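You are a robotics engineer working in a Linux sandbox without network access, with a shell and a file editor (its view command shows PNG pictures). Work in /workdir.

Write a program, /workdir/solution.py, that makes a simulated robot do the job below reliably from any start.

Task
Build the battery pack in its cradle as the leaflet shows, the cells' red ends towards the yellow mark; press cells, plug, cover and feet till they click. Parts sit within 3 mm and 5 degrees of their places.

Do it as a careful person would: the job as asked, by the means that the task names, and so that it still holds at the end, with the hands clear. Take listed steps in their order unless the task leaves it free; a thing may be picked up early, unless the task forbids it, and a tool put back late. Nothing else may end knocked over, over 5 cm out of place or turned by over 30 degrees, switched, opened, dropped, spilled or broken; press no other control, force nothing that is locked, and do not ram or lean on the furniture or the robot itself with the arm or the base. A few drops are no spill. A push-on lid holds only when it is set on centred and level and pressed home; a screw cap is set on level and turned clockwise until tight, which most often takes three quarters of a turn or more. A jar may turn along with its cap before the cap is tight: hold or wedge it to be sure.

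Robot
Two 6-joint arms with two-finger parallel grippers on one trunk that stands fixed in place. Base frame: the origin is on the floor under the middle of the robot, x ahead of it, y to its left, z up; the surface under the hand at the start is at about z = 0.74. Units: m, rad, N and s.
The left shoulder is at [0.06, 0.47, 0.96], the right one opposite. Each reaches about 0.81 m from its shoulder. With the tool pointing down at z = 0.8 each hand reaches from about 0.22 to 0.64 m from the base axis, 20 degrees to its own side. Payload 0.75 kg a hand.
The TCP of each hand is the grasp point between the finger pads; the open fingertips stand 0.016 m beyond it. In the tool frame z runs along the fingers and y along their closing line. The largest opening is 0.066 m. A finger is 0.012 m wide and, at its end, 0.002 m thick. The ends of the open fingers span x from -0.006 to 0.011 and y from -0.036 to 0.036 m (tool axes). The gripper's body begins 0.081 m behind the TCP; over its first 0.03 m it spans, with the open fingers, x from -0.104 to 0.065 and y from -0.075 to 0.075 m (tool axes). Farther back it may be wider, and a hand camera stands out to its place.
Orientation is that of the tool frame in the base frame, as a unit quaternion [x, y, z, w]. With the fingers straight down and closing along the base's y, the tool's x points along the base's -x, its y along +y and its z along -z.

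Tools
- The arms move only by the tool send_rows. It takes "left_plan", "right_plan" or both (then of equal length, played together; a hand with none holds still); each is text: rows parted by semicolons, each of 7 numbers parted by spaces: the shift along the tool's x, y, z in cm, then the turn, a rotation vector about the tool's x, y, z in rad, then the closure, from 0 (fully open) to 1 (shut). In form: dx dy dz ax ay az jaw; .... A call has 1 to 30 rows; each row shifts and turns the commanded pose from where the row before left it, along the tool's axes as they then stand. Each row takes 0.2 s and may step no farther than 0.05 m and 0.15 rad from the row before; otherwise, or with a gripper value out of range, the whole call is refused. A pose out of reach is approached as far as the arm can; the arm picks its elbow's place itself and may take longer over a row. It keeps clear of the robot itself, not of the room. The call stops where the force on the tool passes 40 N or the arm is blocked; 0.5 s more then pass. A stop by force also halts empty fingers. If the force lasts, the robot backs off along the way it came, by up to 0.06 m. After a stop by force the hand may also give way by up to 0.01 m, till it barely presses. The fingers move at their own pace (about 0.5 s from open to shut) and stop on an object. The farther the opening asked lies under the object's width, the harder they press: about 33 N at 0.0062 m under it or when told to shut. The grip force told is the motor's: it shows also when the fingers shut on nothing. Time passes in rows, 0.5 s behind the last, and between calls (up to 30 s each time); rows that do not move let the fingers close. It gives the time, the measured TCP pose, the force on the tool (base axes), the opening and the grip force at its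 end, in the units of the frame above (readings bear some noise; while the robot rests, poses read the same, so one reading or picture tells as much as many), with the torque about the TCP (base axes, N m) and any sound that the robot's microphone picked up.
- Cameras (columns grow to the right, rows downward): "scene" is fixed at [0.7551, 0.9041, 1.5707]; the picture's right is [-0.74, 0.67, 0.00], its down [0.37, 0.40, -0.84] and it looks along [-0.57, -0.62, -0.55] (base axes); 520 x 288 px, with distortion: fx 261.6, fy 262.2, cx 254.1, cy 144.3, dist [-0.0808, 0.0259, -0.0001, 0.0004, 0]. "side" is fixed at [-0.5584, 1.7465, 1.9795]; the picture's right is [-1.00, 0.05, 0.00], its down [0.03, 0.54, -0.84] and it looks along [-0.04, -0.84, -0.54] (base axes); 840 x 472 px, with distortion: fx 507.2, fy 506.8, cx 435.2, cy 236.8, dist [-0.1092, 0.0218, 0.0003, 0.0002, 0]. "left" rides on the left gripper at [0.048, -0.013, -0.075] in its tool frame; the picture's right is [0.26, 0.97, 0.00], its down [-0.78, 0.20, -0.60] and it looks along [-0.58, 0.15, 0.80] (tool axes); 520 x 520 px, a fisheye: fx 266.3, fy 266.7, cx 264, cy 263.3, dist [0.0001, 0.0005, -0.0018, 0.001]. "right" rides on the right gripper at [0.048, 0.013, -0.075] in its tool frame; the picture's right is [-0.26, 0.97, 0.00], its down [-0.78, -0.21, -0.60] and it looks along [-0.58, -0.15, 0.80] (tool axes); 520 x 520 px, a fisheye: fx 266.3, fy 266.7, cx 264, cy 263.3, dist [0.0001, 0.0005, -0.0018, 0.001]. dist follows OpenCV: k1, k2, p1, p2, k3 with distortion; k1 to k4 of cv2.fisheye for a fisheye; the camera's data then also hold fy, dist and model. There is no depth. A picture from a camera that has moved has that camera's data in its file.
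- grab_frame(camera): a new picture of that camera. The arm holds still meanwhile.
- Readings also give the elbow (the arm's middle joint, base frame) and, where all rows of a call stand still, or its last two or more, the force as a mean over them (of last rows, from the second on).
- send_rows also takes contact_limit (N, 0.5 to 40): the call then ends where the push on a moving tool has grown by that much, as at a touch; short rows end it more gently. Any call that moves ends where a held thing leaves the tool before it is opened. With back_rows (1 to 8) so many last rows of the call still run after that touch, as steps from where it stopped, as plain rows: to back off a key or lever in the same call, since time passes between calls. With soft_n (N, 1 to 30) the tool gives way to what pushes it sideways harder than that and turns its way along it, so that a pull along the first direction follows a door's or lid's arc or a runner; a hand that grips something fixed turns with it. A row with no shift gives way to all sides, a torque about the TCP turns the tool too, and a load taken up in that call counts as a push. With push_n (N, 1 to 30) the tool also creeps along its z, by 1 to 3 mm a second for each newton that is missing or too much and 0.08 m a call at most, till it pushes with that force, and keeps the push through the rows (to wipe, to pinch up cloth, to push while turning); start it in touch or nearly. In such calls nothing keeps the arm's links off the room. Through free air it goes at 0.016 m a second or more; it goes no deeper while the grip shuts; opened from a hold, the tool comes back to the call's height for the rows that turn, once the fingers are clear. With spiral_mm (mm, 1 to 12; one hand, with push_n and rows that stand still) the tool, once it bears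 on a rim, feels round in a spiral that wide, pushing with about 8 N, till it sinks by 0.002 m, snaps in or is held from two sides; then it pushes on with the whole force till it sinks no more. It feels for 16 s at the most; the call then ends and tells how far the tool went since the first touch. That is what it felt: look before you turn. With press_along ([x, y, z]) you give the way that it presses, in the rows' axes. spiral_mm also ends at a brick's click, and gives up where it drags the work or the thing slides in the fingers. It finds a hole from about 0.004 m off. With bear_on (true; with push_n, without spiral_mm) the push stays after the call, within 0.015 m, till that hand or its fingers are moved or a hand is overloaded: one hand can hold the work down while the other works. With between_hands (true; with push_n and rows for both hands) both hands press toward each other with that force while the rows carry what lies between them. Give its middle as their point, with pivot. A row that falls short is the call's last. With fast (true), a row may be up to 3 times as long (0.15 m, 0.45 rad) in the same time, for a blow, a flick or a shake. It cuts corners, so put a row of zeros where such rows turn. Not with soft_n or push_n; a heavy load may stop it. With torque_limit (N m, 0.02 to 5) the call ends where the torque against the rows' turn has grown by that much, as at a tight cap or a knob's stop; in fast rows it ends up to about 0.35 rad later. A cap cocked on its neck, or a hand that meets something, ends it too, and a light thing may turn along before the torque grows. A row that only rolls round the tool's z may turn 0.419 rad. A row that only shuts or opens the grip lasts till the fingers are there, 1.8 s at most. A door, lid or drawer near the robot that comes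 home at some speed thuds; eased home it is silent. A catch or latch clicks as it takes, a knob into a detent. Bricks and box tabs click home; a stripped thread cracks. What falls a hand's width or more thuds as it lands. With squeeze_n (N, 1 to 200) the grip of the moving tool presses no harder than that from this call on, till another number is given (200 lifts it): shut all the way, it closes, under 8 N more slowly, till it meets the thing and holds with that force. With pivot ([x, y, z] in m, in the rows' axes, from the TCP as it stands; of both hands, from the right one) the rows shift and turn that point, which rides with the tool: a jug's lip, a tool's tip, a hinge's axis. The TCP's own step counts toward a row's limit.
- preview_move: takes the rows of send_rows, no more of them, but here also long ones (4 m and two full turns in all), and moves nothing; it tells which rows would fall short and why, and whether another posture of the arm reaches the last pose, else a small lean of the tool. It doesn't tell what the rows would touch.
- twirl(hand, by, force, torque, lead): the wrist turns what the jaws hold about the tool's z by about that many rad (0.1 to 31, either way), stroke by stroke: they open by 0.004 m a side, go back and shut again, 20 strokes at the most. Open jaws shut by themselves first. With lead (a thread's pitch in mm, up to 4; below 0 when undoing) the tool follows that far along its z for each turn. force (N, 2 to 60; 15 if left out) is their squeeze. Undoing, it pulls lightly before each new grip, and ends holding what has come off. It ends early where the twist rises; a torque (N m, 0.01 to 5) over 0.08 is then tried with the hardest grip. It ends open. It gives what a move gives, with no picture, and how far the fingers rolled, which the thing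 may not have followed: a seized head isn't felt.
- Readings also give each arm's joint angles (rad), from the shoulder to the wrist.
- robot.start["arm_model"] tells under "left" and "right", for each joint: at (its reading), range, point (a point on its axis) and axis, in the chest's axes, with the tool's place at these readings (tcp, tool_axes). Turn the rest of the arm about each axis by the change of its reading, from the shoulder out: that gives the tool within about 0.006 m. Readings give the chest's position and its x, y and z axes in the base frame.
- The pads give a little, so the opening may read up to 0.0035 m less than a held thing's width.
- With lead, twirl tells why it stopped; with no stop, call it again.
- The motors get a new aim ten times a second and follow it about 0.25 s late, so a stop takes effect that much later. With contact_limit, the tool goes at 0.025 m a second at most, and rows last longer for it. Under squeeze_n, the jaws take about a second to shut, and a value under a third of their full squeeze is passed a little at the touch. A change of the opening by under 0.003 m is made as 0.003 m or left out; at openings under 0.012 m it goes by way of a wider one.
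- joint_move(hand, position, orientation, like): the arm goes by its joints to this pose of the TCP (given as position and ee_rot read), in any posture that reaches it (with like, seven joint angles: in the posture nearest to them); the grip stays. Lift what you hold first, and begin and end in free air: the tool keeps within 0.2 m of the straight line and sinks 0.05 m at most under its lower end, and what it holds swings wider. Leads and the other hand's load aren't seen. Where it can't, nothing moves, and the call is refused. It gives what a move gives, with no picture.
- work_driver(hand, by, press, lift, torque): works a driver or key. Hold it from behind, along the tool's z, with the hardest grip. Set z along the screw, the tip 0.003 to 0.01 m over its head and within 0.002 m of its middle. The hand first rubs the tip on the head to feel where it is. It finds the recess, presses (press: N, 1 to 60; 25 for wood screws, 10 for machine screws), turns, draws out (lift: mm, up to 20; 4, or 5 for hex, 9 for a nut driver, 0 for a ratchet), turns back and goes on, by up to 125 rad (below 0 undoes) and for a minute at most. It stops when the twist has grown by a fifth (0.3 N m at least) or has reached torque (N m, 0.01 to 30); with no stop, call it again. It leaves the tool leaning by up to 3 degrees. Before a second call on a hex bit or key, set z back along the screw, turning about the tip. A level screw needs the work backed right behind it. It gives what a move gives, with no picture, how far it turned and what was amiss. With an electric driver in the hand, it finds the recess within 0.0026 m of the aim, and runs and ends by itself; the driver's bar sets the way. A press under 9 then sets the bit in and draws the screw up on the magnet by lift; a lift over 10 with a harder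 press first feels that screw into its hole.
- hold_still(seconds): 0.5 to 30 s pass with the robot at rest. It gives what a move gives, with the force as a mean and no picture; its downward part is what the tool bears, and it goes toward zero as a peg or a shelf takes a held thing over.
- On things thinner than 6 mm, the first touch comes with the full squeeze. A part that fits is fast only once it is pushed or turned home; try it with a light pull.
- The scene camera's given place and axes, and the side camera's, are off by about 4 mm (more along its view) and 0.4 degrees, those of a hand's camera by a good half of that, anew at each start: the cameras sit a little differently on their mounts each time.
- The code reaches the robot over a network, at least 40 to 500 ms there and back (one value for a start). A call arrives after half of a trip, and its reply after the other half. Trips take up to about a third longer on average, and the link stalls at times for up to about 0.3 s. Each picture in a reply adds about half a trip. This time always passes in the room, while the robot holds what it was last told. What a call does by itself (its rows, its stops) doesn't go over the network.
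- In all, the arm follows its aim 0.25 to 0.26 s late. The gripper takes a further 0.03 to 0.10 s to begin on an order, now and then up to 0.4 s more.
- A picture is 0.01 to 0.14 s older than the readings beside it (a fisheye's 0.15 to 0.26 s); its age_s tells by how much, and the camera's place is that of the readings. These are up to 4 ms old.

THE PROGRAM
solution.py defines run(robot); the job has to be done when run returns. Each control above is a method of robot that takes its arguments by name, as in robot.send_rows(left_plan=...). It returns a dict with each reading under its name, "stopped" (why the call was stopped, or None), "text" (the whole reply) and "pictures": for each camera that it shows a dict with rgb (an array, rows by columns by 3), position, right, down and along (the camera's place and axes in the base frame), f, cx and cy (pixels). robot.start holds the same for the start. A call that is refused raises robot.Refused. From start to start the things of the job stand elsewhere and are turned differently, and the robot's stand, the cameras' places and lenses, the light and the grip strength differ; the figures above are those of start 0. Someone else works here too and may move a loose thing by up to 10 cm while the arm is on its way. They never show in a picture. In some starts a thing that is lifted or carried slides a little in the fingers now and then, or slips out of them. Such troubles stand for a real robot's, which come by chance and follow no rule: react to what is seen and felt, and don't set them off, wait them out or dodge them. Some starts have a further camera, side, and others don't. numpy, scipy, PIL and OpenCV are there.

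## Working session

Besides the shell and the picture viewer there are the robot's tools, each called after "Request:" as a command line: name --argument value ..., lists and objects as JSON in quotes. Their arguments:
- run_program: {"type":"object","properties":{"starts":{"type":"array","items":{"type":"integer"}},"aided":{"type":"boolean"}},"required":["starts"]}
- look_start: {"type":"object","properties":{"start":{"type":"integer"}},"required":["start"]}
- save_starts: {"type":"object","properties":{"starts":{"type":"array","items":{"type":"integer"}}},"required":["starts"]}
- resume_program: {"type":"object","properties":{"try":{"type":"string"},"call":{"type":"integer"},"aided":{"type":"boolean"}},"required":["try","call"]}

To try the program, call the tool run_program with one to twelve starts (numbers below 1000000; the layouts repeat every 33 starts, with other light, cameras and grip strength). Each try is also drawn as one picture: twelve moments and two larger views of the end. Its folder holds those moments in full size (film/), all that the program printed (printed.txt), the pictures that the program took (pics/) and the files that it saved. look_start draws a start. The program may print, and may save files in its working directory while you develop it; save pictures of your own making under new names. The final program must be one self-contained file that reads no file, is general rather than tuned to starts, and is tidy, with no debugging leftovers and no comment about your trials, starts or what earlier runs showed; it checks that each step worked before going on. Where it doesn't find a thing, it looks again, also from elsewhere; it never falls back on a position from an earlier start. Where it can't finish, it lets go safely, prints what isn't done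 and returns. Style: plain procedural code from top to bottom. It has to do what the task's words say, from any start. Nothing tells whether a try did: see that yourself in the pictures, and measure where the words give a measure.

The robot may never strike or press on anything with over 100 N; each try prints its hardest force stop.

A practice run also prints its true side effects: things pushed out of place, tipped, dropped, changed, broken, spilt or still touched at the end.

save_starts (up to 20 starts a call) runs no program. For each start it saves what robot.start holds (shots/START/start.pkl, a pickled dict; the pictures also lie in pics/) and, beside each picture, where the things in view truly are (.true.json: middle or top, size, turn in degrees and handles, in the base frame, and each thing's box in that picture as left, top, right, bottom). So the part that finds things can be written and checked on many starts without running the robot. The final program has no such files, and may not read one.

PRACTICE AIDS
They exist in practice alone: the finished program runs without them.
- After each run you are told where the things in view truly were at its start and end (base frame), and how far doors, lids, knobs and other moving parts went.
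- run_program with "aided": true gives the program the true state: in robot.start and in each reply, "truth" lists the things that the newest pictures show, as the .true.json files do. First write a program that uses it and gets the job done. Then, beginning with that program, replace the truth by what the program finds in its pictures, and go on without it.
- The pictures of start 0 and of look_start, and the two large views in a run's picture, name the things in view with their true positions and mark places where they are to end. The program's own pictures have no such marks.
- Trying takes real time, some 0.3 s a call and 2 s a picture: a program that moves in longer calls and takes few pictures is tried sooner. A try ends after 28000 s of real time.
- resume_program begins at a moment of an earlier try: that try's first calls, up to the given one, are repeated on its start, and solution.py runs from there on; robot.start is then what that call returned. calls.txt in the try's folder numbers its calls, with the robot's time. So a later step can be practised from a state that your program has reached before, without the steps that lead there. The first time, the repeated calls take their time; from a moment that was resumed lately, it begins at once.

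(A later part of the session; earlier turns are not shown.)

```bash
cd /workdir && cat src/a_base.py src/z_run.py
```

```text
"""Builds the battery pack: shell, six cells, board, plug, cover and two feet, in the leaflet's order.

The arms calibrate themselves on the cradle. Every part is then found in the hand cameras, measured
again in the fingers, brought over its seat, pressed home and checked in a last picture.
Poses are 4 x 4 matrices; lengths are in metres unless a name or comment says otherwise.
"""
import cv2
import numpy as np
from scipy.spatial.transform import Rotation

HANDS = ('left', 'right')
SIDE = {'left': 1, 'right': -1}
OTHER = {'left': 'right', 'right': 'left'}
MM = 0.001
DEG = np.pi / 180
TABLE = 0.74
WIDEST = 0.066

S = {}  # everything that the program knows; filled by run()


# ---------------------------------------------------------------- poses

def rx(a):
    return np.array([[1, 0, 0], [0, np.cos(a), -np.sin(a)], [0, np.sin(a), np.cos(a)]])


def ry(a):
    return np.array([[np.cos(a), 0, np.sin(a)], [0, 1, 0], [-np.sin(a), 0, np.cos(a)]])


def rz(a):
    return np.array([[np.cos(a), -np.sin(a), 0], [np.sin(a), np.cos(a), 0], [0, 0, 1]])


def rot(vector):
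    return cv2.Rodrigues(np.array(vector, float))[0]


def rotvec(R):
    return Rotation.from_matrix(R).as_rotvec()


def pose(R=np.eye(3), p=(0, 0, 0)):
    M = np.eye(4)
    M[:3, :3], M[:3, 3] = R, p
    return M


def shift(x=0.0, y=0.0, z=0.0):
    return pose(p=(x, y, z))


def inv(M):
    return pose(M[:3, :3].T, -M[:3, :3].T @ M[:3, 3])


def apply(M, points):
    return np.asarray(points, float) @ M[:3, :3].T + M[:3, 3]


def twist(x):
    return pose(rot(x[3:]), x[:3])


def untwist(M):
    return np.r_[M[:3, 3], rotvec(M[:3, :3])]


def yaw_of(M):
    return np.arctan2(M[1, 0], M[0, 0])


def wrap(a):
    return (a + np.pi) % (2 * np.pi) - np.pi


def unit(v):
    return v / (np.linalg.norm(v, axis=-1, keepdims=True) + 1e-12)


def orthonormal(R):
    u, _, v = np.linalg.svd(R)
    return u @ v


def lying(x, y, z, yaw):
    return pose(rz(yaw), (x, y, z))


# ---------------------------------------------------------------- the arms

DOWN = np.diag([-1.0, 1.0, -1.0])
FLANGE = ry(-np.pi / 2) @ DOWN
UPPER_ARM, ELBOW_BEND, FOREARM, HAND_LENGTH = 0.30585, 0.19595, 0.3, 0.1998
REACH = 0.602  # shoulder to wrist, with the elbow still a little bent
SHOULDER_STOP = 1.22
# Friction holds a joint while its aim leads it by something between these two angles.
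BAND = np.array([[-2.7, -46, -12, -2.7, -6, -3], [2.7, -5, 2.5, 2.7, 1, 3]]) * 1e-3
SAG = np.array([-0.08, -0.035])  # how these change for the shoulder, per m that the wrist is farther out than 0.5 m
STIFFNESS = np.array([80.0, 210.0, 260.0, 60.0, 80.0, 30.0])  # N m per rad


def shoulder(hand):
    return np.array([0.06, 0.47 * SIDE[hand], 0.96])


def forward(hand, q):
    """Tool pose and Jacobian at the six joint angles q."""
    base = shoulder(hand)
    A = rz(q[0])
    elbow = base + (A @ ry(q[1] + ELBOW_BEND))[:, 2] * UPPER_ARM
    B = A @ ry(q[1] + q[2] - np.pi / 2)
    wrist = elbow + B[:, 0] * FOREARM
    C = B @ rx(q[3])
    D = C @ ry(q[4])
    R = D @ rx(q[5]) @ FLANGE
    p = wrist + R[:, 2] * HAND_LENGTH
    axes = np.array([A[:, 2], A[:, 1], A[:, 1], B[:, 0], C[:, 1], D[:, 0]])
    arms = p - np.array([base, base, elbow, wrist, wrist, wrist])
    return pose(R, p), np.hstack([np.cross(axes, arms), axes]).T


def wrist_of(hand, poses):
    return poses[..., :3, 3] - poses[..., :3, 2] * HAND_LENGTH - shoulder(hand)


def joints(hand, M):
    """Joint angles for a tool pose, with the elbow up."""
    w = wrist_of(hand, M)
    bend = np.arccos(np.clip((w @ w - UPPER_ARM ** 2 - FOREARM ** 2) / (2 * UPPER_ARM * FOREARM), -1, 1))
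    lean = np.arctan2(np.hypot(w[0], w[1]), w[2])
    lean -= np.arctan2(FOREARM * np.sin(bend), UPPER_ARM + FOREARM * np.cos(bend))
    q = [np.arctan2(w[1], w[0]), lean - ELBOW_BEND, bend + ELBOW_BEND]
    W = (rz(q[0]) @ ry(q[1] + q[2] - np.pi / 2)).T @ M[:3, :3] @ FLANGE.T
    return np.array(q + [np.arctan2(W[1, 0], -W[2, 0]), np.arccos(np.clip(W[0, 0], -1, 1)),
                         np.arctan2(W[0, 1], W[0, 2])])


def read_pose(hand):
    reading = S['reading']
    return pose(Rotation.from_quat(reading[hand + '_ee_rot']).as_matrix(), reading[hand + '_position'])


def true_pose(hand, as_read):
    return forward(hand, joints(hand, as_read) + S['offsets'][hand])[0]


def tool(hand):
    """Where the tool truly is."""
    return true_pose(hand, read_pose(hand))


def opening(hand):
    return S['reading'][hand + '_gripper_width']


def slack(hand, poses):
    """How much farther out the wrist could go before the arm is stretched or the shoulder nears its stop."""
    x, y, z = np.moveaxis(wrist_of(hand, poses), -1, 0)
    lean = SHOULDER_STOP - 0.02 + ELBOW_BEND + S['offsets'][hand][1]
    drop = np.clip(UPPER_ARM * np.cos(lean) - z, 0, FOREARM)
    return np.minimum(np.sqrt(np.maximum(REACH ** 2 - z ** 2, 0.01)),
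                      UPPER_ARM * np.sin(lean) + np.sqrt(FOREARM ** 2 - drop ** 2)) - np.hypot(x, y)


def in_reach(hand, M):
    q = joints(hand, M)
    return slack(hand, M) > 0.017 and abs(q[3]) < 1.3 and 0.3 < q[4] < 2.1 and abs(q[5]) < 2.88 and q[2] < 2.6


def pulled_in(hand, M, margin=0.002):
    """The pose, drawn towards the shoulder as far as is needed to leave that much slack."""
    return shift(*unit(wrist_of(hand, M)[:2]) * min(slack(hand, M) - margin, 0)) @ M


def read_joints(hand):
    return joints(hand, read_pose(hand))


def send(paths, **options):
    """Plays the aims in paths (hand: list of poses); returns the last reply."""
    steps = {}
    for hand, path in paths.items():
        steps[hand] = []
        for aim in path:
            step = untwist(inv(S['aim'][hand]) @ aim)
            count = int(max(np.linalg.norm(step[:3]) / 0.049, np.linalg.norm(step[3:]) / 0.147)) + 1
            parts = [twist(step * i / count) for i in range(count + 1)]
            steps[hand] += [untwist(inv(a) @ b) for a, b in zip(parts, parts[1:])]
            S['aim'][hand] = aim
    count = max(len(rows) for rows in steps.values())
    heard = ''
    for first in range(0, count, 30):
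        plans = {}
        for hand, rows in steps.items():
            rows = (rows + [np.zeros(6)] * (count - len(rows)))[first:first + 30]
            plans[hand + '_plan'] = '; '.join(
                ' '.join('%.5f' % v for v in [*row[:3] * 100, *row[3:], 1 - S['jaw'][hand] / WIDEST]) for row in rows)
        reply = S['robot'].send_rows(**plans, **options)
        S['reading'].update(reply)
        S['clicks'] += sum(line.count('snap') + line.count('click') for line in reply['text'].split('\n') if line.startswith('heard'))
        if reply['stopped']:
            S['slipped'] |= 'left the tool' in reply['stopped']
            S['aim'].update({hand: read_pose(hand) for hand in paths})
            break
    return reply


def route(hand, start, end, pace):
    """Poses from start to end along a line, turning the way that the wrist's roll allows."""
    turn = joints(hand, end) - joints(hand, start)
    spin = Rotation.from_matrix(end[:3, :3] @ start[:3, :3].T).as_quat()
    spin = turn[0] - turn[5] + wrap(2 * np.arctan2(spin[2], spin[3]) - turn[0] + turn[5])
    tilt = rotvec(start[:3, :3].T @ rz(-spin) @ end[:3, :3])
    line = end[:3, 3] - start[:3, 3]
    count = int(max(np.linalg.norm(line) / pace, (abs(spin) + np.linalg.norm(tilt)) / 0.13)) + 1
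    margin = np.clip(min(slack(hand, start), slack(hand, end)), -0.001, 0.006)
    return [pulled_in(hand, pose(rz(spin * t) @ start[:3, :3] @ rot(tilt * t), start[:3, 3] + line * t), margin)
            for t in np.arange(1, count + 1) / count]


def band_at(hand, q):
    band = S['band'][hand].copy()
    band[:, 1] += SAG * (UPPER_ARM * np.sin(q[1] + ELBOW_BEND) + FOREARM * np.sin(q[1] + q[2]) - 0.5)
    return band


def aim_for(hand, q, lead):
    """The aim under which the joints come to rest at q; lead is 1 for a rising joint, -1 for a falling one."""
    low, high = band_at(hand, q)
    q = q + (low + high) / 2 + lead * (high - low) / 2
    q[1], q[2] = min(q[1], SHOULDER_STOP - 0.008), max(q[2], ELBOW_BEND + 0.1)
    return forward(hand, q)[0]


def aims(hand, targets, pace):
    """The aims that bring the tool through the true poses in targets, with friction allowed for."""
    now, here = read_joints(hand), tool(hand)
    low, high = band_at(hand, now)
    lead = np.clip((2 * (joints(hand, S['aim'][hand]) - now) - low - high) / (high - low), -1, 1)
    path = []
    for target in targets:
        for M in route(hand, here, target, pace):
            goal = joints(hand, M) - S['offsets'][hand]
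            before, lead = lead, np.clip(lead + (goal - now) / 0.0015, -1, 1)
            if abs(lead[1] - before[1]) > 0.7:
                path.append(aim_for(hand, now, lead))
            path.append(aim_for(hand, goal, lead))
            now, here = goal, M
    S['goal'][hand] = now, lead
    return path + path[-1:]


def learn_friction(hand):
    """Shifts the friction band by part of what the last move in free air has missed."""
    goal, lead = S['goal'][hand]
    miss = np.clip(goal - read_joints(hand), -0.015, 0.015)
    band = S['band'][hand] + 0.45 * miss
    band[:, 1] += 0.35 * miss[1] * lead[1] * np.array([-1, 1])
    S['band'][hand] = np.clip(band, BAND - 0.03, BAND + 0.03)
    S['band'][hand][0, 1] = min(S['band'][hand][0, 1], S['band'][hand][1, 1] - 0.02)


def move(hand, *targets, pace=0.035, free=True):
    """Moves the tool through the poses; tells whether it was not stopped. Free means that it should touch nothing."""
    if send({hand: aims(hand, targets, pace)})['stopped']:
        return False
    if free and np.linalg.norm((forward(hand, S['goal'][hand][0])[0] - read_pose(hand))[:3, 3]) > 0.022:
        anchor(hand)
        return not send({hand: aims(hand, targets[-1:], pace)})['stopped']
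    if free:
        learn_friction(hand)
    return True


def move_both(targets):
    if not send({hand: aims(hand, targets[hand], 0.035) for hand in HANDS})['stopped']:
        for hand in HANDS:
            learn_friction(hand)


def push(hand, force, rows=4, sink=0.0):
    """Bears on what lies under the tool with a force (base axes), rising over some rows."""
    q = read_joints(hand)
    J = forward(hand, q + S['offsets'][hand])[1]
    way = np.linalg.solve(J, np.r_[unit(np.array(force, float)), 0, 0, 0])
    load = J[:3].T @ force / STIFFNESS + way * sink
    path = [aim_for(hand, q + load * i / rows, np.tanh(way * 2)) for i in range(1, rows + 1)]
    return send({hand: path + path[-1:]})


def feel_round(hand):
    """Bears down and feels round in a spiral, till what the tool holds sinks in."""
    down = S['aim'][hand][:3, :3].T @ [0, 0, -1]
    send({hand: [S['aim'][hand]] * 2}, push_n=14, spiral_mm=3, press_along=down.tolist())
    S['aim'][hand] = read_pose(hand)


def relax(hand):
    """Takes the load off the joints without moving them."""
    return send({hand: [aim_for(hand, read_joints(hand), np.zeros(6))]})


def set_jaw(hand, width, **options):
    S['jaw'][hand] = float(np.clip(width, 0, WIDEST))
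    return send({hand: [S['aim'][hand]] * 2}, **options)


def anchor(hand):
    """Gives the arm a known aim, near where it stands; an arm that falls short drops the aim that it had."""
    M = shift(z=0.005) @ read_pose(hand)
    try:
        S['reading'].update(S['robot'].joint_move(hand=hand, position=M[:3, 3].tolist(),
                                                  orientation=Rotation.from_matrix(M[:3, :3]).as_quat().tolist()))
        S['aim'][hand] = M
    except S['robot'].Refused:
        pass


# ---------------------------------------------------------------- the job

def begin(robot):
    S.clear()
    S.update(robot=robot, reading=dict(robot.start), sightings=[], failed=[], clicks=0, slipped=False, goal={}, cradle=lying(0, 0, CRADLE_TOP, 0))
    for key in ('offsets', 'mount'):
        S[key] = {hand: np.zeros(6) for hand in HANDS}
    S['aim'] = {hand: read_pose(hand) for hand in HANDS}
    S['band'] = {hand: BAND.copy() for hand in HANDS}
    S['jaw'] = {hand: WIDEST for hand in HANDS}
    for hand in HANDS:
        anchor(hand)


def get_ready():
    """Calibrates the arms and finds the things; tells whether the cradle was found."""
    pictures = overview()
    if not find_cradle(pictures):
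        return False
    refine_calibration()
    S['things'] = [{'kind': 'cradle', 'pose': S['cradle'], 'placed': True}]
    survey(pictures)
    return True


def clear_cradle():
    """Parks the cells that lie on the cradle, and those that the pack would put out of reach."""
    far = lambda cell: min(np.linalg.norm((cell['pose'][:3, 3] - shoulder(hand))[:2]) for hand in HANDS) > 0.69
    for _ in range(10):
        cells = [cell for cell in known('cell', False) if in_the_way(cell)] or [cell for cell in known('cell', False) if far(cell)]
        if not cells:
            return True
        plan = plan_seating(cells, [seat_frame('shell') @ SHELL_SEAT @ FAR_ROW[1]], park=True)
        if np.isfinite(plan['cost']) and take(plan):
            set_down(plan)
    return False


def install(kind, seats):
    """Brings things of that kind into all the seats; tells whether that has worked."""
    seats = list(seats)
    for _ in range(2 * len(seats) + 5):
        if not known(kind, False) or kind == 'plug' and not inspect(known(kind)[0]):
            look_around()
            continue
        loose = known(kind, False)
        plan = plan_seating([thing for thing in loose if in_the_way(thing)] or loose, [seat_frame(kind) @ seat for seat in seats])
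        if not np.isfinite(plan['cost']):
            look_around()
        elif take(plan):
            if plan['spot']:
                set_down(plan)
            elif put_in(plan, seats[plan['seat']]):
                seats.pop(plan['seat'])
        if not seats:
            return True
    return False


def run(robot):
    begin(robot)
    if not get_ready():
        print('Nothing is done: the cradle was not found.')
        return
    clear_cradle()
    for kind, seats in (('shell', [SHELL_SEAT]), ('cell', FAR_ROW), ('cell', NEAR_ROW), ('board', [BOARD_SEAT]),
                        ('plug', [PLUG_SEAT]), ('cover', [COVER_SEAT]), ('foot', FOOT_SEATS)):
        if not install(kind, seats):
            print('Not done: the', kind, 'and what comes after it.')
            break
    for hand in HANDS:
        go_to_rest(hand)
```

```bash
cd /workdir && cat src/g_act.py
```

```text
# ---------------------------------------------------------------- moving about

def underside(kind):
    """Points along the lower and upper rims of a thing."""
    low, high = np.reshape(SOLIDS[kind][0], (3, 2)).T * MM
    return np.array([(x, y, z) for x in np.linspace(low[0], high[0], int((high[0] - low[0]) / 0.012) + 2)
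                     for y in np.linspace(low[1], high[1], 3) for z in (low[2], high[2])])


def travel(hand, goal, held=None):
    """Goes to the pose, no higher than is needed to pass over everything; tells whether it got there."""
    points = np.vstack([finger_points(max(opening(hand), S['jaw'][hand])), BODY])
    if held:
        points = np.vstack([points, apply(held['grip'], underside(held['kind']))])
    path = np.array([tool(hand)] + route(hand, tool(hand), goal, 0.015))
    heights = widened(np.maximum(height_map(held), np.clip(2 * S['strangers'], 0.012, 0.135)), 25)
    z = path[:, 2, 3] + np.clip(sinking(heights, path, points) + 0.018, 0, None)
    z = np.maximum.reduce([z, np.r_[z[1:], 0], np.r_[0, z[:-1]]])
    z = np.minimum(np.maximum.accumulate(z), np.maximum.accumulate(z[::-1])[::-1])
    raised = [pulled_in(hand, shift(z=height - M[2, 3]) @ M) for M, height in zip(path, z)]
    first, last = (raised[:1] * 2 * int(z[0] - path[0, 2, 3] > 0.004)), (raised[-1:] * int(z[-1] - goal[2, 3] > 0.004))
    return move(hand, *first, *raised[1:-1][::1 if held else 2], *last * 2, goal)


def carry(hand, goal, thing):
    """Travels with the thing, going higher if the arm is stopped; tells whether the fingers still hold it."""
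    if not travel(hand, goal, thing) and holds(hand, thing):
        rise(hand, 0.04)
        travel(hand, goal, thing)
    return holds(hand, thing)


def settle(hand, goal, across, height, pace=0.012, free=True):
    """Moves straight to the pose and tries again while the tool misses it by more than across or height."""
    for _ in range(5):
        if not move(hand, goal, pace=pace, free=free):
            return False
        miss = (tool(hand) - goal)[:3, 3]
        if np.hypot(miss[0], miss[1]) < across and abs(miss[2]) < height:
            break
    return True


def rise(hand, height):
    return move(hand, pulled_in(hand, shift(z=height) @ tool(hand)), pace=0.012, free=False)


def go_to_rest(hand):
    S['jaw'][hand] = WIDEST
    if np.linalg.norm(tool(hand)[:3, 3] - rest_pose(hand)[:3, 3]) > 0.03 and not travel(hand, rest_pose(hand)):
        rise(hand, 0.08)
        travel(hand, rest_pose(hand))


def look_around():
    """Finds all loose things anew."""
    for hand in HANDS:
        go_to_rest(hand)
    survey(overview())
    move_both({hand: [rest_pose(hand)] for hand in HANDS})


# ---------------------------------------------------------------- measuring from close by

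def close_views(point, count):
    """Pictures of the point from near by and from different sides."""
    options = {hand: [view_pose(hand, point, distance, yaw * DEG, tilt) for distance in (0.16, 0.22) for yaw in range(0, 360, 30)
                      for tilt in (0, 16)] for hand in HANDS}
    options = {hand: [M for M in poses if M is not None] for hand, poses in options.items()}
    pictures, maps = [], terrain()
    for _ in range(count):
        cost, hand, M = cheapest(options, maps, WIDEST)
        if cost > 8:
            break
        go_to_rest(OTHER[hand])
        S['jaw'][hand] = WIDEST
        travel(hand, M)
        pictures.append(look(hand))
        options = {hand: [other for other in options[hand] if np.linalg.norm(((other - M) @ mount(hand))[:2, 3]) > 0.05]}
    return pictures


def inspect(thing):
    """Finds a small thing anew from near by; tells whether it is there."""
    kind, point = thing['kind'], thing['pose'][:3, 3]
    pictures = close_views(point, 2)
    if pictures:
        S['things'] = [one for one in S['things'] if one is not thing]
        count = len(S['things'])
        find(pictures, kind, point[:2], (0.06, 0.06))
        return len(S['things']) > count
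    return True


def track(picture, thing):
    """Measures a resting thing anew; tells whether it is about where it was thought to be."""
    kind, boxes, start = thing['kind'], others(thing), thing['pose']
    height, lean = 0.0012, 0.03 if kind == 'cell' else 0.01
    if kind == 'foot' and start[2, 3] < TABLE + 0.003:  # its outline tells little about its height
        height, start = 0.0003, shift(z=TABLE - start[2, 3]) @ start
    result = refit([picture], kind, start, 0.002, height, lean, boxes)
    if result['share'] < 0.7:
        start = scan(picture, SHAPES[kind], start, 0.009, 10 * DEG, boxes)
        result = clearly_better(result, refit([picture], kind, start, 0.003, height, lean, boxes))
    if result['share'] < (0.4 if kind == 'foot' else 0.5) or result['count'] < 14:
        return False
    thing['pose'] = result['pose']
    return True


def clearly_better(usual, other):
    return other if other['count'] > 1.15 * usual['count'] + 3 else usual


def squeezed(grip):
    """The pose in the tool frame that a thing takes when the fingers shut on it."""
    axis = np.abs(grip[1, :3]).argmax()
    side = grip[:3, axis] * np.sign(grip[1, axis])
    turn = rot(np.cross(side, [0, 1, 0]))
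    at_tips = apply(inv(grip), TIP.mean(0)) * (np.arange(3) != axis)
    return pose(turn @ grip[:3, :3], TIP.mean(0) - turn @ grip[:3, :3] @ at_tips)


def measure_grip(picture, thing):
    """Measures how the thing lies between the fingers; tells whether it is seen there."""
    kind, frame = thing['kind'], true_pose(picture['hand'], picture['tool'])
    closing = np.abs(thing['grip'][1, :3]) > 0.7
    usual = HELD_FOOT_SHAPES if kind == 'foot' else [SHAPES[kind]]
    results = []
    for shapes, slide, turn, radii in ((usual + SHADED_SHAPES.get(kind, []), 0.0008, 1 * DEG, (5, 3, 2, 2)),
                                       (usual, 0.005, 8 * DEG, (16, 12, 9, 7, 5, 3, 2, 2))):
        spread = np.r_[np.where(closing, 0.0005, slide), np.where(closing, turn, 1 * DEG)]
        if kind == 'cell':
            spread[3] = 1e-5
        fits = [fit([picture], shape, frame @ thing['grip'], spread, radii=radii) for shape in shapes]
        results.append(max(fits, key=lambda result: result['count']))
    result = clearly_better(*results)
    if result['share'] < 0.45 or result['count'] < 10:
        return False
    thing['grip'] = inv(frame) @ result['pose']
    return True


def seat_frame(kind):
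    """The frame in which the seats for that kind are given."""
    return known('cradle' if kind == 'shell' else 'shell')[0]['pose']


def measure_station(picture, kind, held=None):
    """Where this picture has that frame. It also keeps track of the shell's play in the cradle."""
    cradle, = known('cradle')
    frame = true_pose(picture['hand'], picture['tool'])
    boxes = [bulk(dict(held, pose=frame @ held['grip']), 1.5 * MM)] if held else []
    boxes += others(held, cradle, *known('cover', True))
    pack = [bulk(thing, MM) for thing in known('shell', True) + known('cover', True)]
    good = lambda result: result['share'] > 0.45 and result['count'] > 25
    spread = np.array([0.0008] * 3 + [0.004] * 3)
    plate = fit([picture], cradle_shape, cradle['pose'], spread, boxes + pack, (5, 3, 2, 2))
    change = plate['pose'] @ inv(cradle['pose']) if good(plate) else np.eye(4)
    if kind == 'shell':
        return change @ cradle['pose']
    start = change @ seat_frame(kind)
    result = fit([picture], SHAPES['closed pack' if known('cover', True) else 'shell'], start,
                 [0.0009, 0.0006, 0.0002, 0.001, 0.001, 0.004], boxes, (6, 4, 3, 2, 2))
    if not good(result):
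        return start
    sure = good(plate) * (1 - np.diag(np.linalg.inv(plate['info'] + np.diag(spread ** -2))) / spread ** 2)
    x, y, _, _, _, turn = untwist(inv(start) @ result['pose']) * sure
    play = seat_frame(kind) @ lying(x, y, 0, turn) @ inv(seat_frame(kind))
    play = lying(*play[:2, 3], 0, turn)
    for thing in S['things']:
        if thing['placed'] and thing is not cradle:
            thing['pose'] = play @ thing['pose']
    return result['pose']


def offset_from_seat(picture, thing, seat):
    """The thing's pose relative to its seat, or None if it is not seen near there."""
    kind = thing['kind']
    station = measure_station(picture, kind)
    start = station @ inv(seat_frame(kind)) @ thing['pose']
    result = refit([picture], kind, upright(start) if kind == 'cell' else start, 0.003, 0.0007 if kind == 'foot' else 0.003,
                   0.05, others(thing, *known('cradle')))
    if result['share'] < 0.4 or result['count'] < 12:
        return None
    return min((inv(X) @ result['pose'] for X in variants(kind, station @ seat, (0,), True)), key=lambda X: -X[0, 0])


# ---------------------------------------------------------------- taking and putting

def holds(hand, thing):
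    width = thickness(thing['kind'], inv(thing['grip']))
    return not S['slipped'] and width - 0.005 < opening(hand) < width + 0.004


def let_go(hand, thing):
    relax(hand)
    thing['pose'] = tool(hand) @ thing['grip']
    set_jaw(hand, thickness(thing['kind'], inv(thing['grip'])) + 0.004)
    rise(hand, 0.02)
    S['jaw'][hand] = WIDEST
    rise(hand, 0.025)


def take(plan):
    """Picks the thing up as planned; tells whether the hand holds it."""
    hand, thing, G = plan['hand'], plan['thing'], plan['grasp']
    kind, planned = thing['kind'], thing['pose']
    in_thing = inv(planned) @ plan['from'] @ G
    go_to_rest(OTHER[hand])
    S['jaw'][hand] = WIDEST
    there = travel(hand, shift(z=0.06) @ planned @ in_thing)
    for height in (0.03, 0.018):
        if not there or not track(look(hand), thing):
            return start_over(hand, planned @ in_thing)
        miss = untwist(inv(planned) @ thing['pose'])
        if np.linalg.norm(miss[:3]) > 0.01 or np.linalg.norm(miss[3:]) > 12 * DEG:
            return False
        goal = thing['pose'] @ in_thing
        if height < 0.02:
            S['jaw'][hand] = min(thickness(kind, G) + LEEWAY, WIDEST)
        there = settle(hand, shift(z=height) @ goal, 0.0013 if height < 0.02 else 0.01, 0.01)
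    if not there or not settle(hand, goal, 0.003, 0.0013, 0.006, False):
        return start_over(hand, goal)
    if kind == 'cell' and abs(goal[2, 1]) > 0.34:  # the lower finger has to stay on the bench while it closes
        push(hand, np.array([0, 0, -2.0]), 2, 0.002)
        set_jaw(hand, 0.023)
        push(hand, np.array([0, 0, -2.0]), 2, 0.002)
    set_jaw(hand, 0)
    at_pick, S['slipped'] = tool(hand), False
    thing['grip'] = squeezed(inv(at_pick) @ goal @ inv(G))
    if holds(hand, thing) and rise(hand, 0.03):
        if measure_grip(look(hand), thing):
            return True
        move(hand, at_pick, pace=0.007, free=False)
    let_go(hand, thing)
    return start_over(hand, goal)


def start_over(hand, grasp_pose):
    """Notes that a grasp has failed and looks at everything again."""
    S['failed'].append((hand, grasp_pose))
    rise(hand, 0.03)
    look_around()
    return False


def set_down(plan):
    """Puts the held thing on a free spot of the bench."""
    hand, thing = plan['hand'], plan['thing']
    goal = lambda height: shift(z=height) @ plan['to'] @ inv(thing['grip'])
    if carry(hand, goal(0.025), thing):
        measure_grip(look(hand), thing)
        move(hand, goal(0.008))
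        move(hand, goal(0), pace=0.004, free=False)
        push(hand, np.array([0, 0, -2.0]), 2, 0.001)
    let_go(hand, thing)
    thing['pose'] = plan['rest']
    if S['slipped'] or not track(look(hand), thing) and thing['kind'] != 'plug':
        look_around()


# How high over its seat a thing is still free, where it begins to bear, under which height it is
# surely past the seat's rim, and under which it is as good as home.
MOUTH = {'shell': 0.011, 'cell': 0.016, 'board': 0.015, 'plug': 0.009, 'cover': 0.012, 'foot': 0.008}
BEARS = {'shell': 0.0, 'cell': 0.004, 'board': 0.002, 'plug': 0.002, 'cover': 0.003, 'foot': 0.002}
ENTERED = {'shell': 0.0022, 'cell': 0.008, 'board': 0.0055, 'plug': 0.0045, 'cover': 0.0034, 'foot': 0.0032}
HOME = {'shell': 0.0012, 'cell': 0.003, 'board': 0.0055, 'plug': 0.003, 'cover': 0.0025, 'foot': 0.0026}
TOP = {'cell': 9, 'plug': 10, 'cover': 16, 'foot': 12}  # mm over its origin; only these kinds click


def press(hand, forces, clicks):
    """Bears down with each force in turn, till more than so many clicks have been heard."""
    for force in forces:
        if S['clicks'] > clicks or push(hand, np.array([0, 0, -force]), 3, 0.0015)['stopped']:
            break


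def press_with_fingertips(thing, place):
    """Presses on the top of a thing that lies loose in its seat; tells whether it is home."""
    kind, clicks, heights = thing['kind'], S['clicks'], []
    for along in {'cover': (0, -45, 45), 'cell': (0, -12, 12)}.get(kind, (0, 0)):
        poses = grasps((0, 180) if kind == 'cell' else (0, 90, 180, 270), PITCHES, (along,), TOP[kind] + 5, 0.7 * MM)
        cost, hand, goal = cheapest(dict.fromkeys(HANDS, list(place @ np.array(poses))), terrain(thing), 0)
        if cost > 10:
            continue
        go_to_rest(OTHER[hand])
        S['jaw'][hand] = 0
        if travel(hand, shift(z=0.02) @ goal) and settle(hand, shift(z=0.004) @ goal, 0.001, 0.003):
            move(hand, shift(z=-0.002) @ goal, pace=0.003, free=False)
            press(hand, (4, 10, 16, 21, 26), clicks)
            heights.append(tool(hand)[2, 3] - goal[2, 3] + 0.005)
            relax(hand)
        rise(hand, 0.03)
        if S['clicks'] > clicks:
            return True
    return max(np.abs(heights), default=1) < 0.002


def lower_into_seat(hand, thing, seat):
    """Brings the held thing down into the seat and presses it; tells whether it has gone in."""
    kind, clicks = thing['kind'], S['clicks']
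    goal = lambda height: shift(z=height) @ place @ inv(thing['grip'])
    offset = lambda: (tool(hand) @ thing['grip'] - place)[:3, 3]
    within = lambda height, across: S['clicks'] > clicks or offset()[2] < height and np.hypot(*offset()[:2]) < across
    for height, across in ((MOUTH[kind] + 0.003, 0.003), (MOUTH[kind], 0.0008)):
        picture = look(hand)
        measure_grip(picture, thing)
        place = measure_station(picture, kind, thing) @ seat
        settle(hand, goal(height), across, 0.003)
        if not holds(hand, thing):
            return False
    move(hand, goal(BEARS[kind]), pace=0.003, free=False)
    for last in (False, True):
        press(hand, (3, 8), clicks)
        if kind in TOP and offset()[2] < ENTERED[kind]:
            press(hand, (14, 20), clicks)
        if last or within(HOME[kind], 0.0016 if kind == 'shell' else 0.003) or not holds(hand, thing):
            break
        feel_round(hand)
    entered = within(ENTERED[kind], 0.003)
    if not entered or kind == 'board':  # the board drops the last bit, as the fingers cannot open between the cells
        relax(hand)
        rise(hand, max((0.004 if entered else MOUTH[kind] + 0.004) - offset()[2], 0))
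    return entered


def put_in(plan, seat):
    """Brings the held thing into its seat and presses it home; tells whether it sits there."""
    hand, thing = plan['hand'], plan['thing']
    kind, clicks, entered = thing['kind'], S['clicks'], False
    as_held = inv(seat_frame(kind)) @ plan['to']
    carry(hand, shift(z=MOUTH[kind] + 0.018) @ plan['to'] @ inv(thing['grip']), thing)
    for _ in range(8 if kind == 'board' else 4):
        entered = entered or holds(hand, thing) and lower_into_seat(hand, thing, as_held)
    if not entered and holds(hand, thing):
        set_down(dict(plan, to=plan['from'], rest=thing['pose']))
        return False
    let_go(hand, thing)
    if kind == 'shell' and entered:
        move(hand, view_pose(hand, plan['to'][:3, 3], 0.17, yaw_of(plan['to']) + np.pi / 2 * SIDE[hand]))
    offset = offset_from_seat(look(hand), thing, seat) if entered else None
    if S['clicks'] == clicks:
        if offset is None:
            look_around()
            return False
        thing['pose'] = seat_frame(kind) @ seat @ offset
        if np.abs(offset[:2, 3]).max() > (0.004 if kind in ('cell', 'cover') else 0.0027) or abs(yaw_of(offset)) > 5 * DEG:
            return False
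        if offset[2, 3] > {'shell': 0.0025, 'board': 0.007, 'cover': 0.0045}.get(kind, 0.01):
            return False
        if kind in TOP and not press_with_fingertips(thing, seat_frame(kind) @ seat):
            return False
    thing.update(pose=seat_frame(kind) @ seat @ (lying(*offset[:2, 3], 0, yaw_of(offset)) if kind == 'shell' else np.eye(4)), placed=True)
    return True
```

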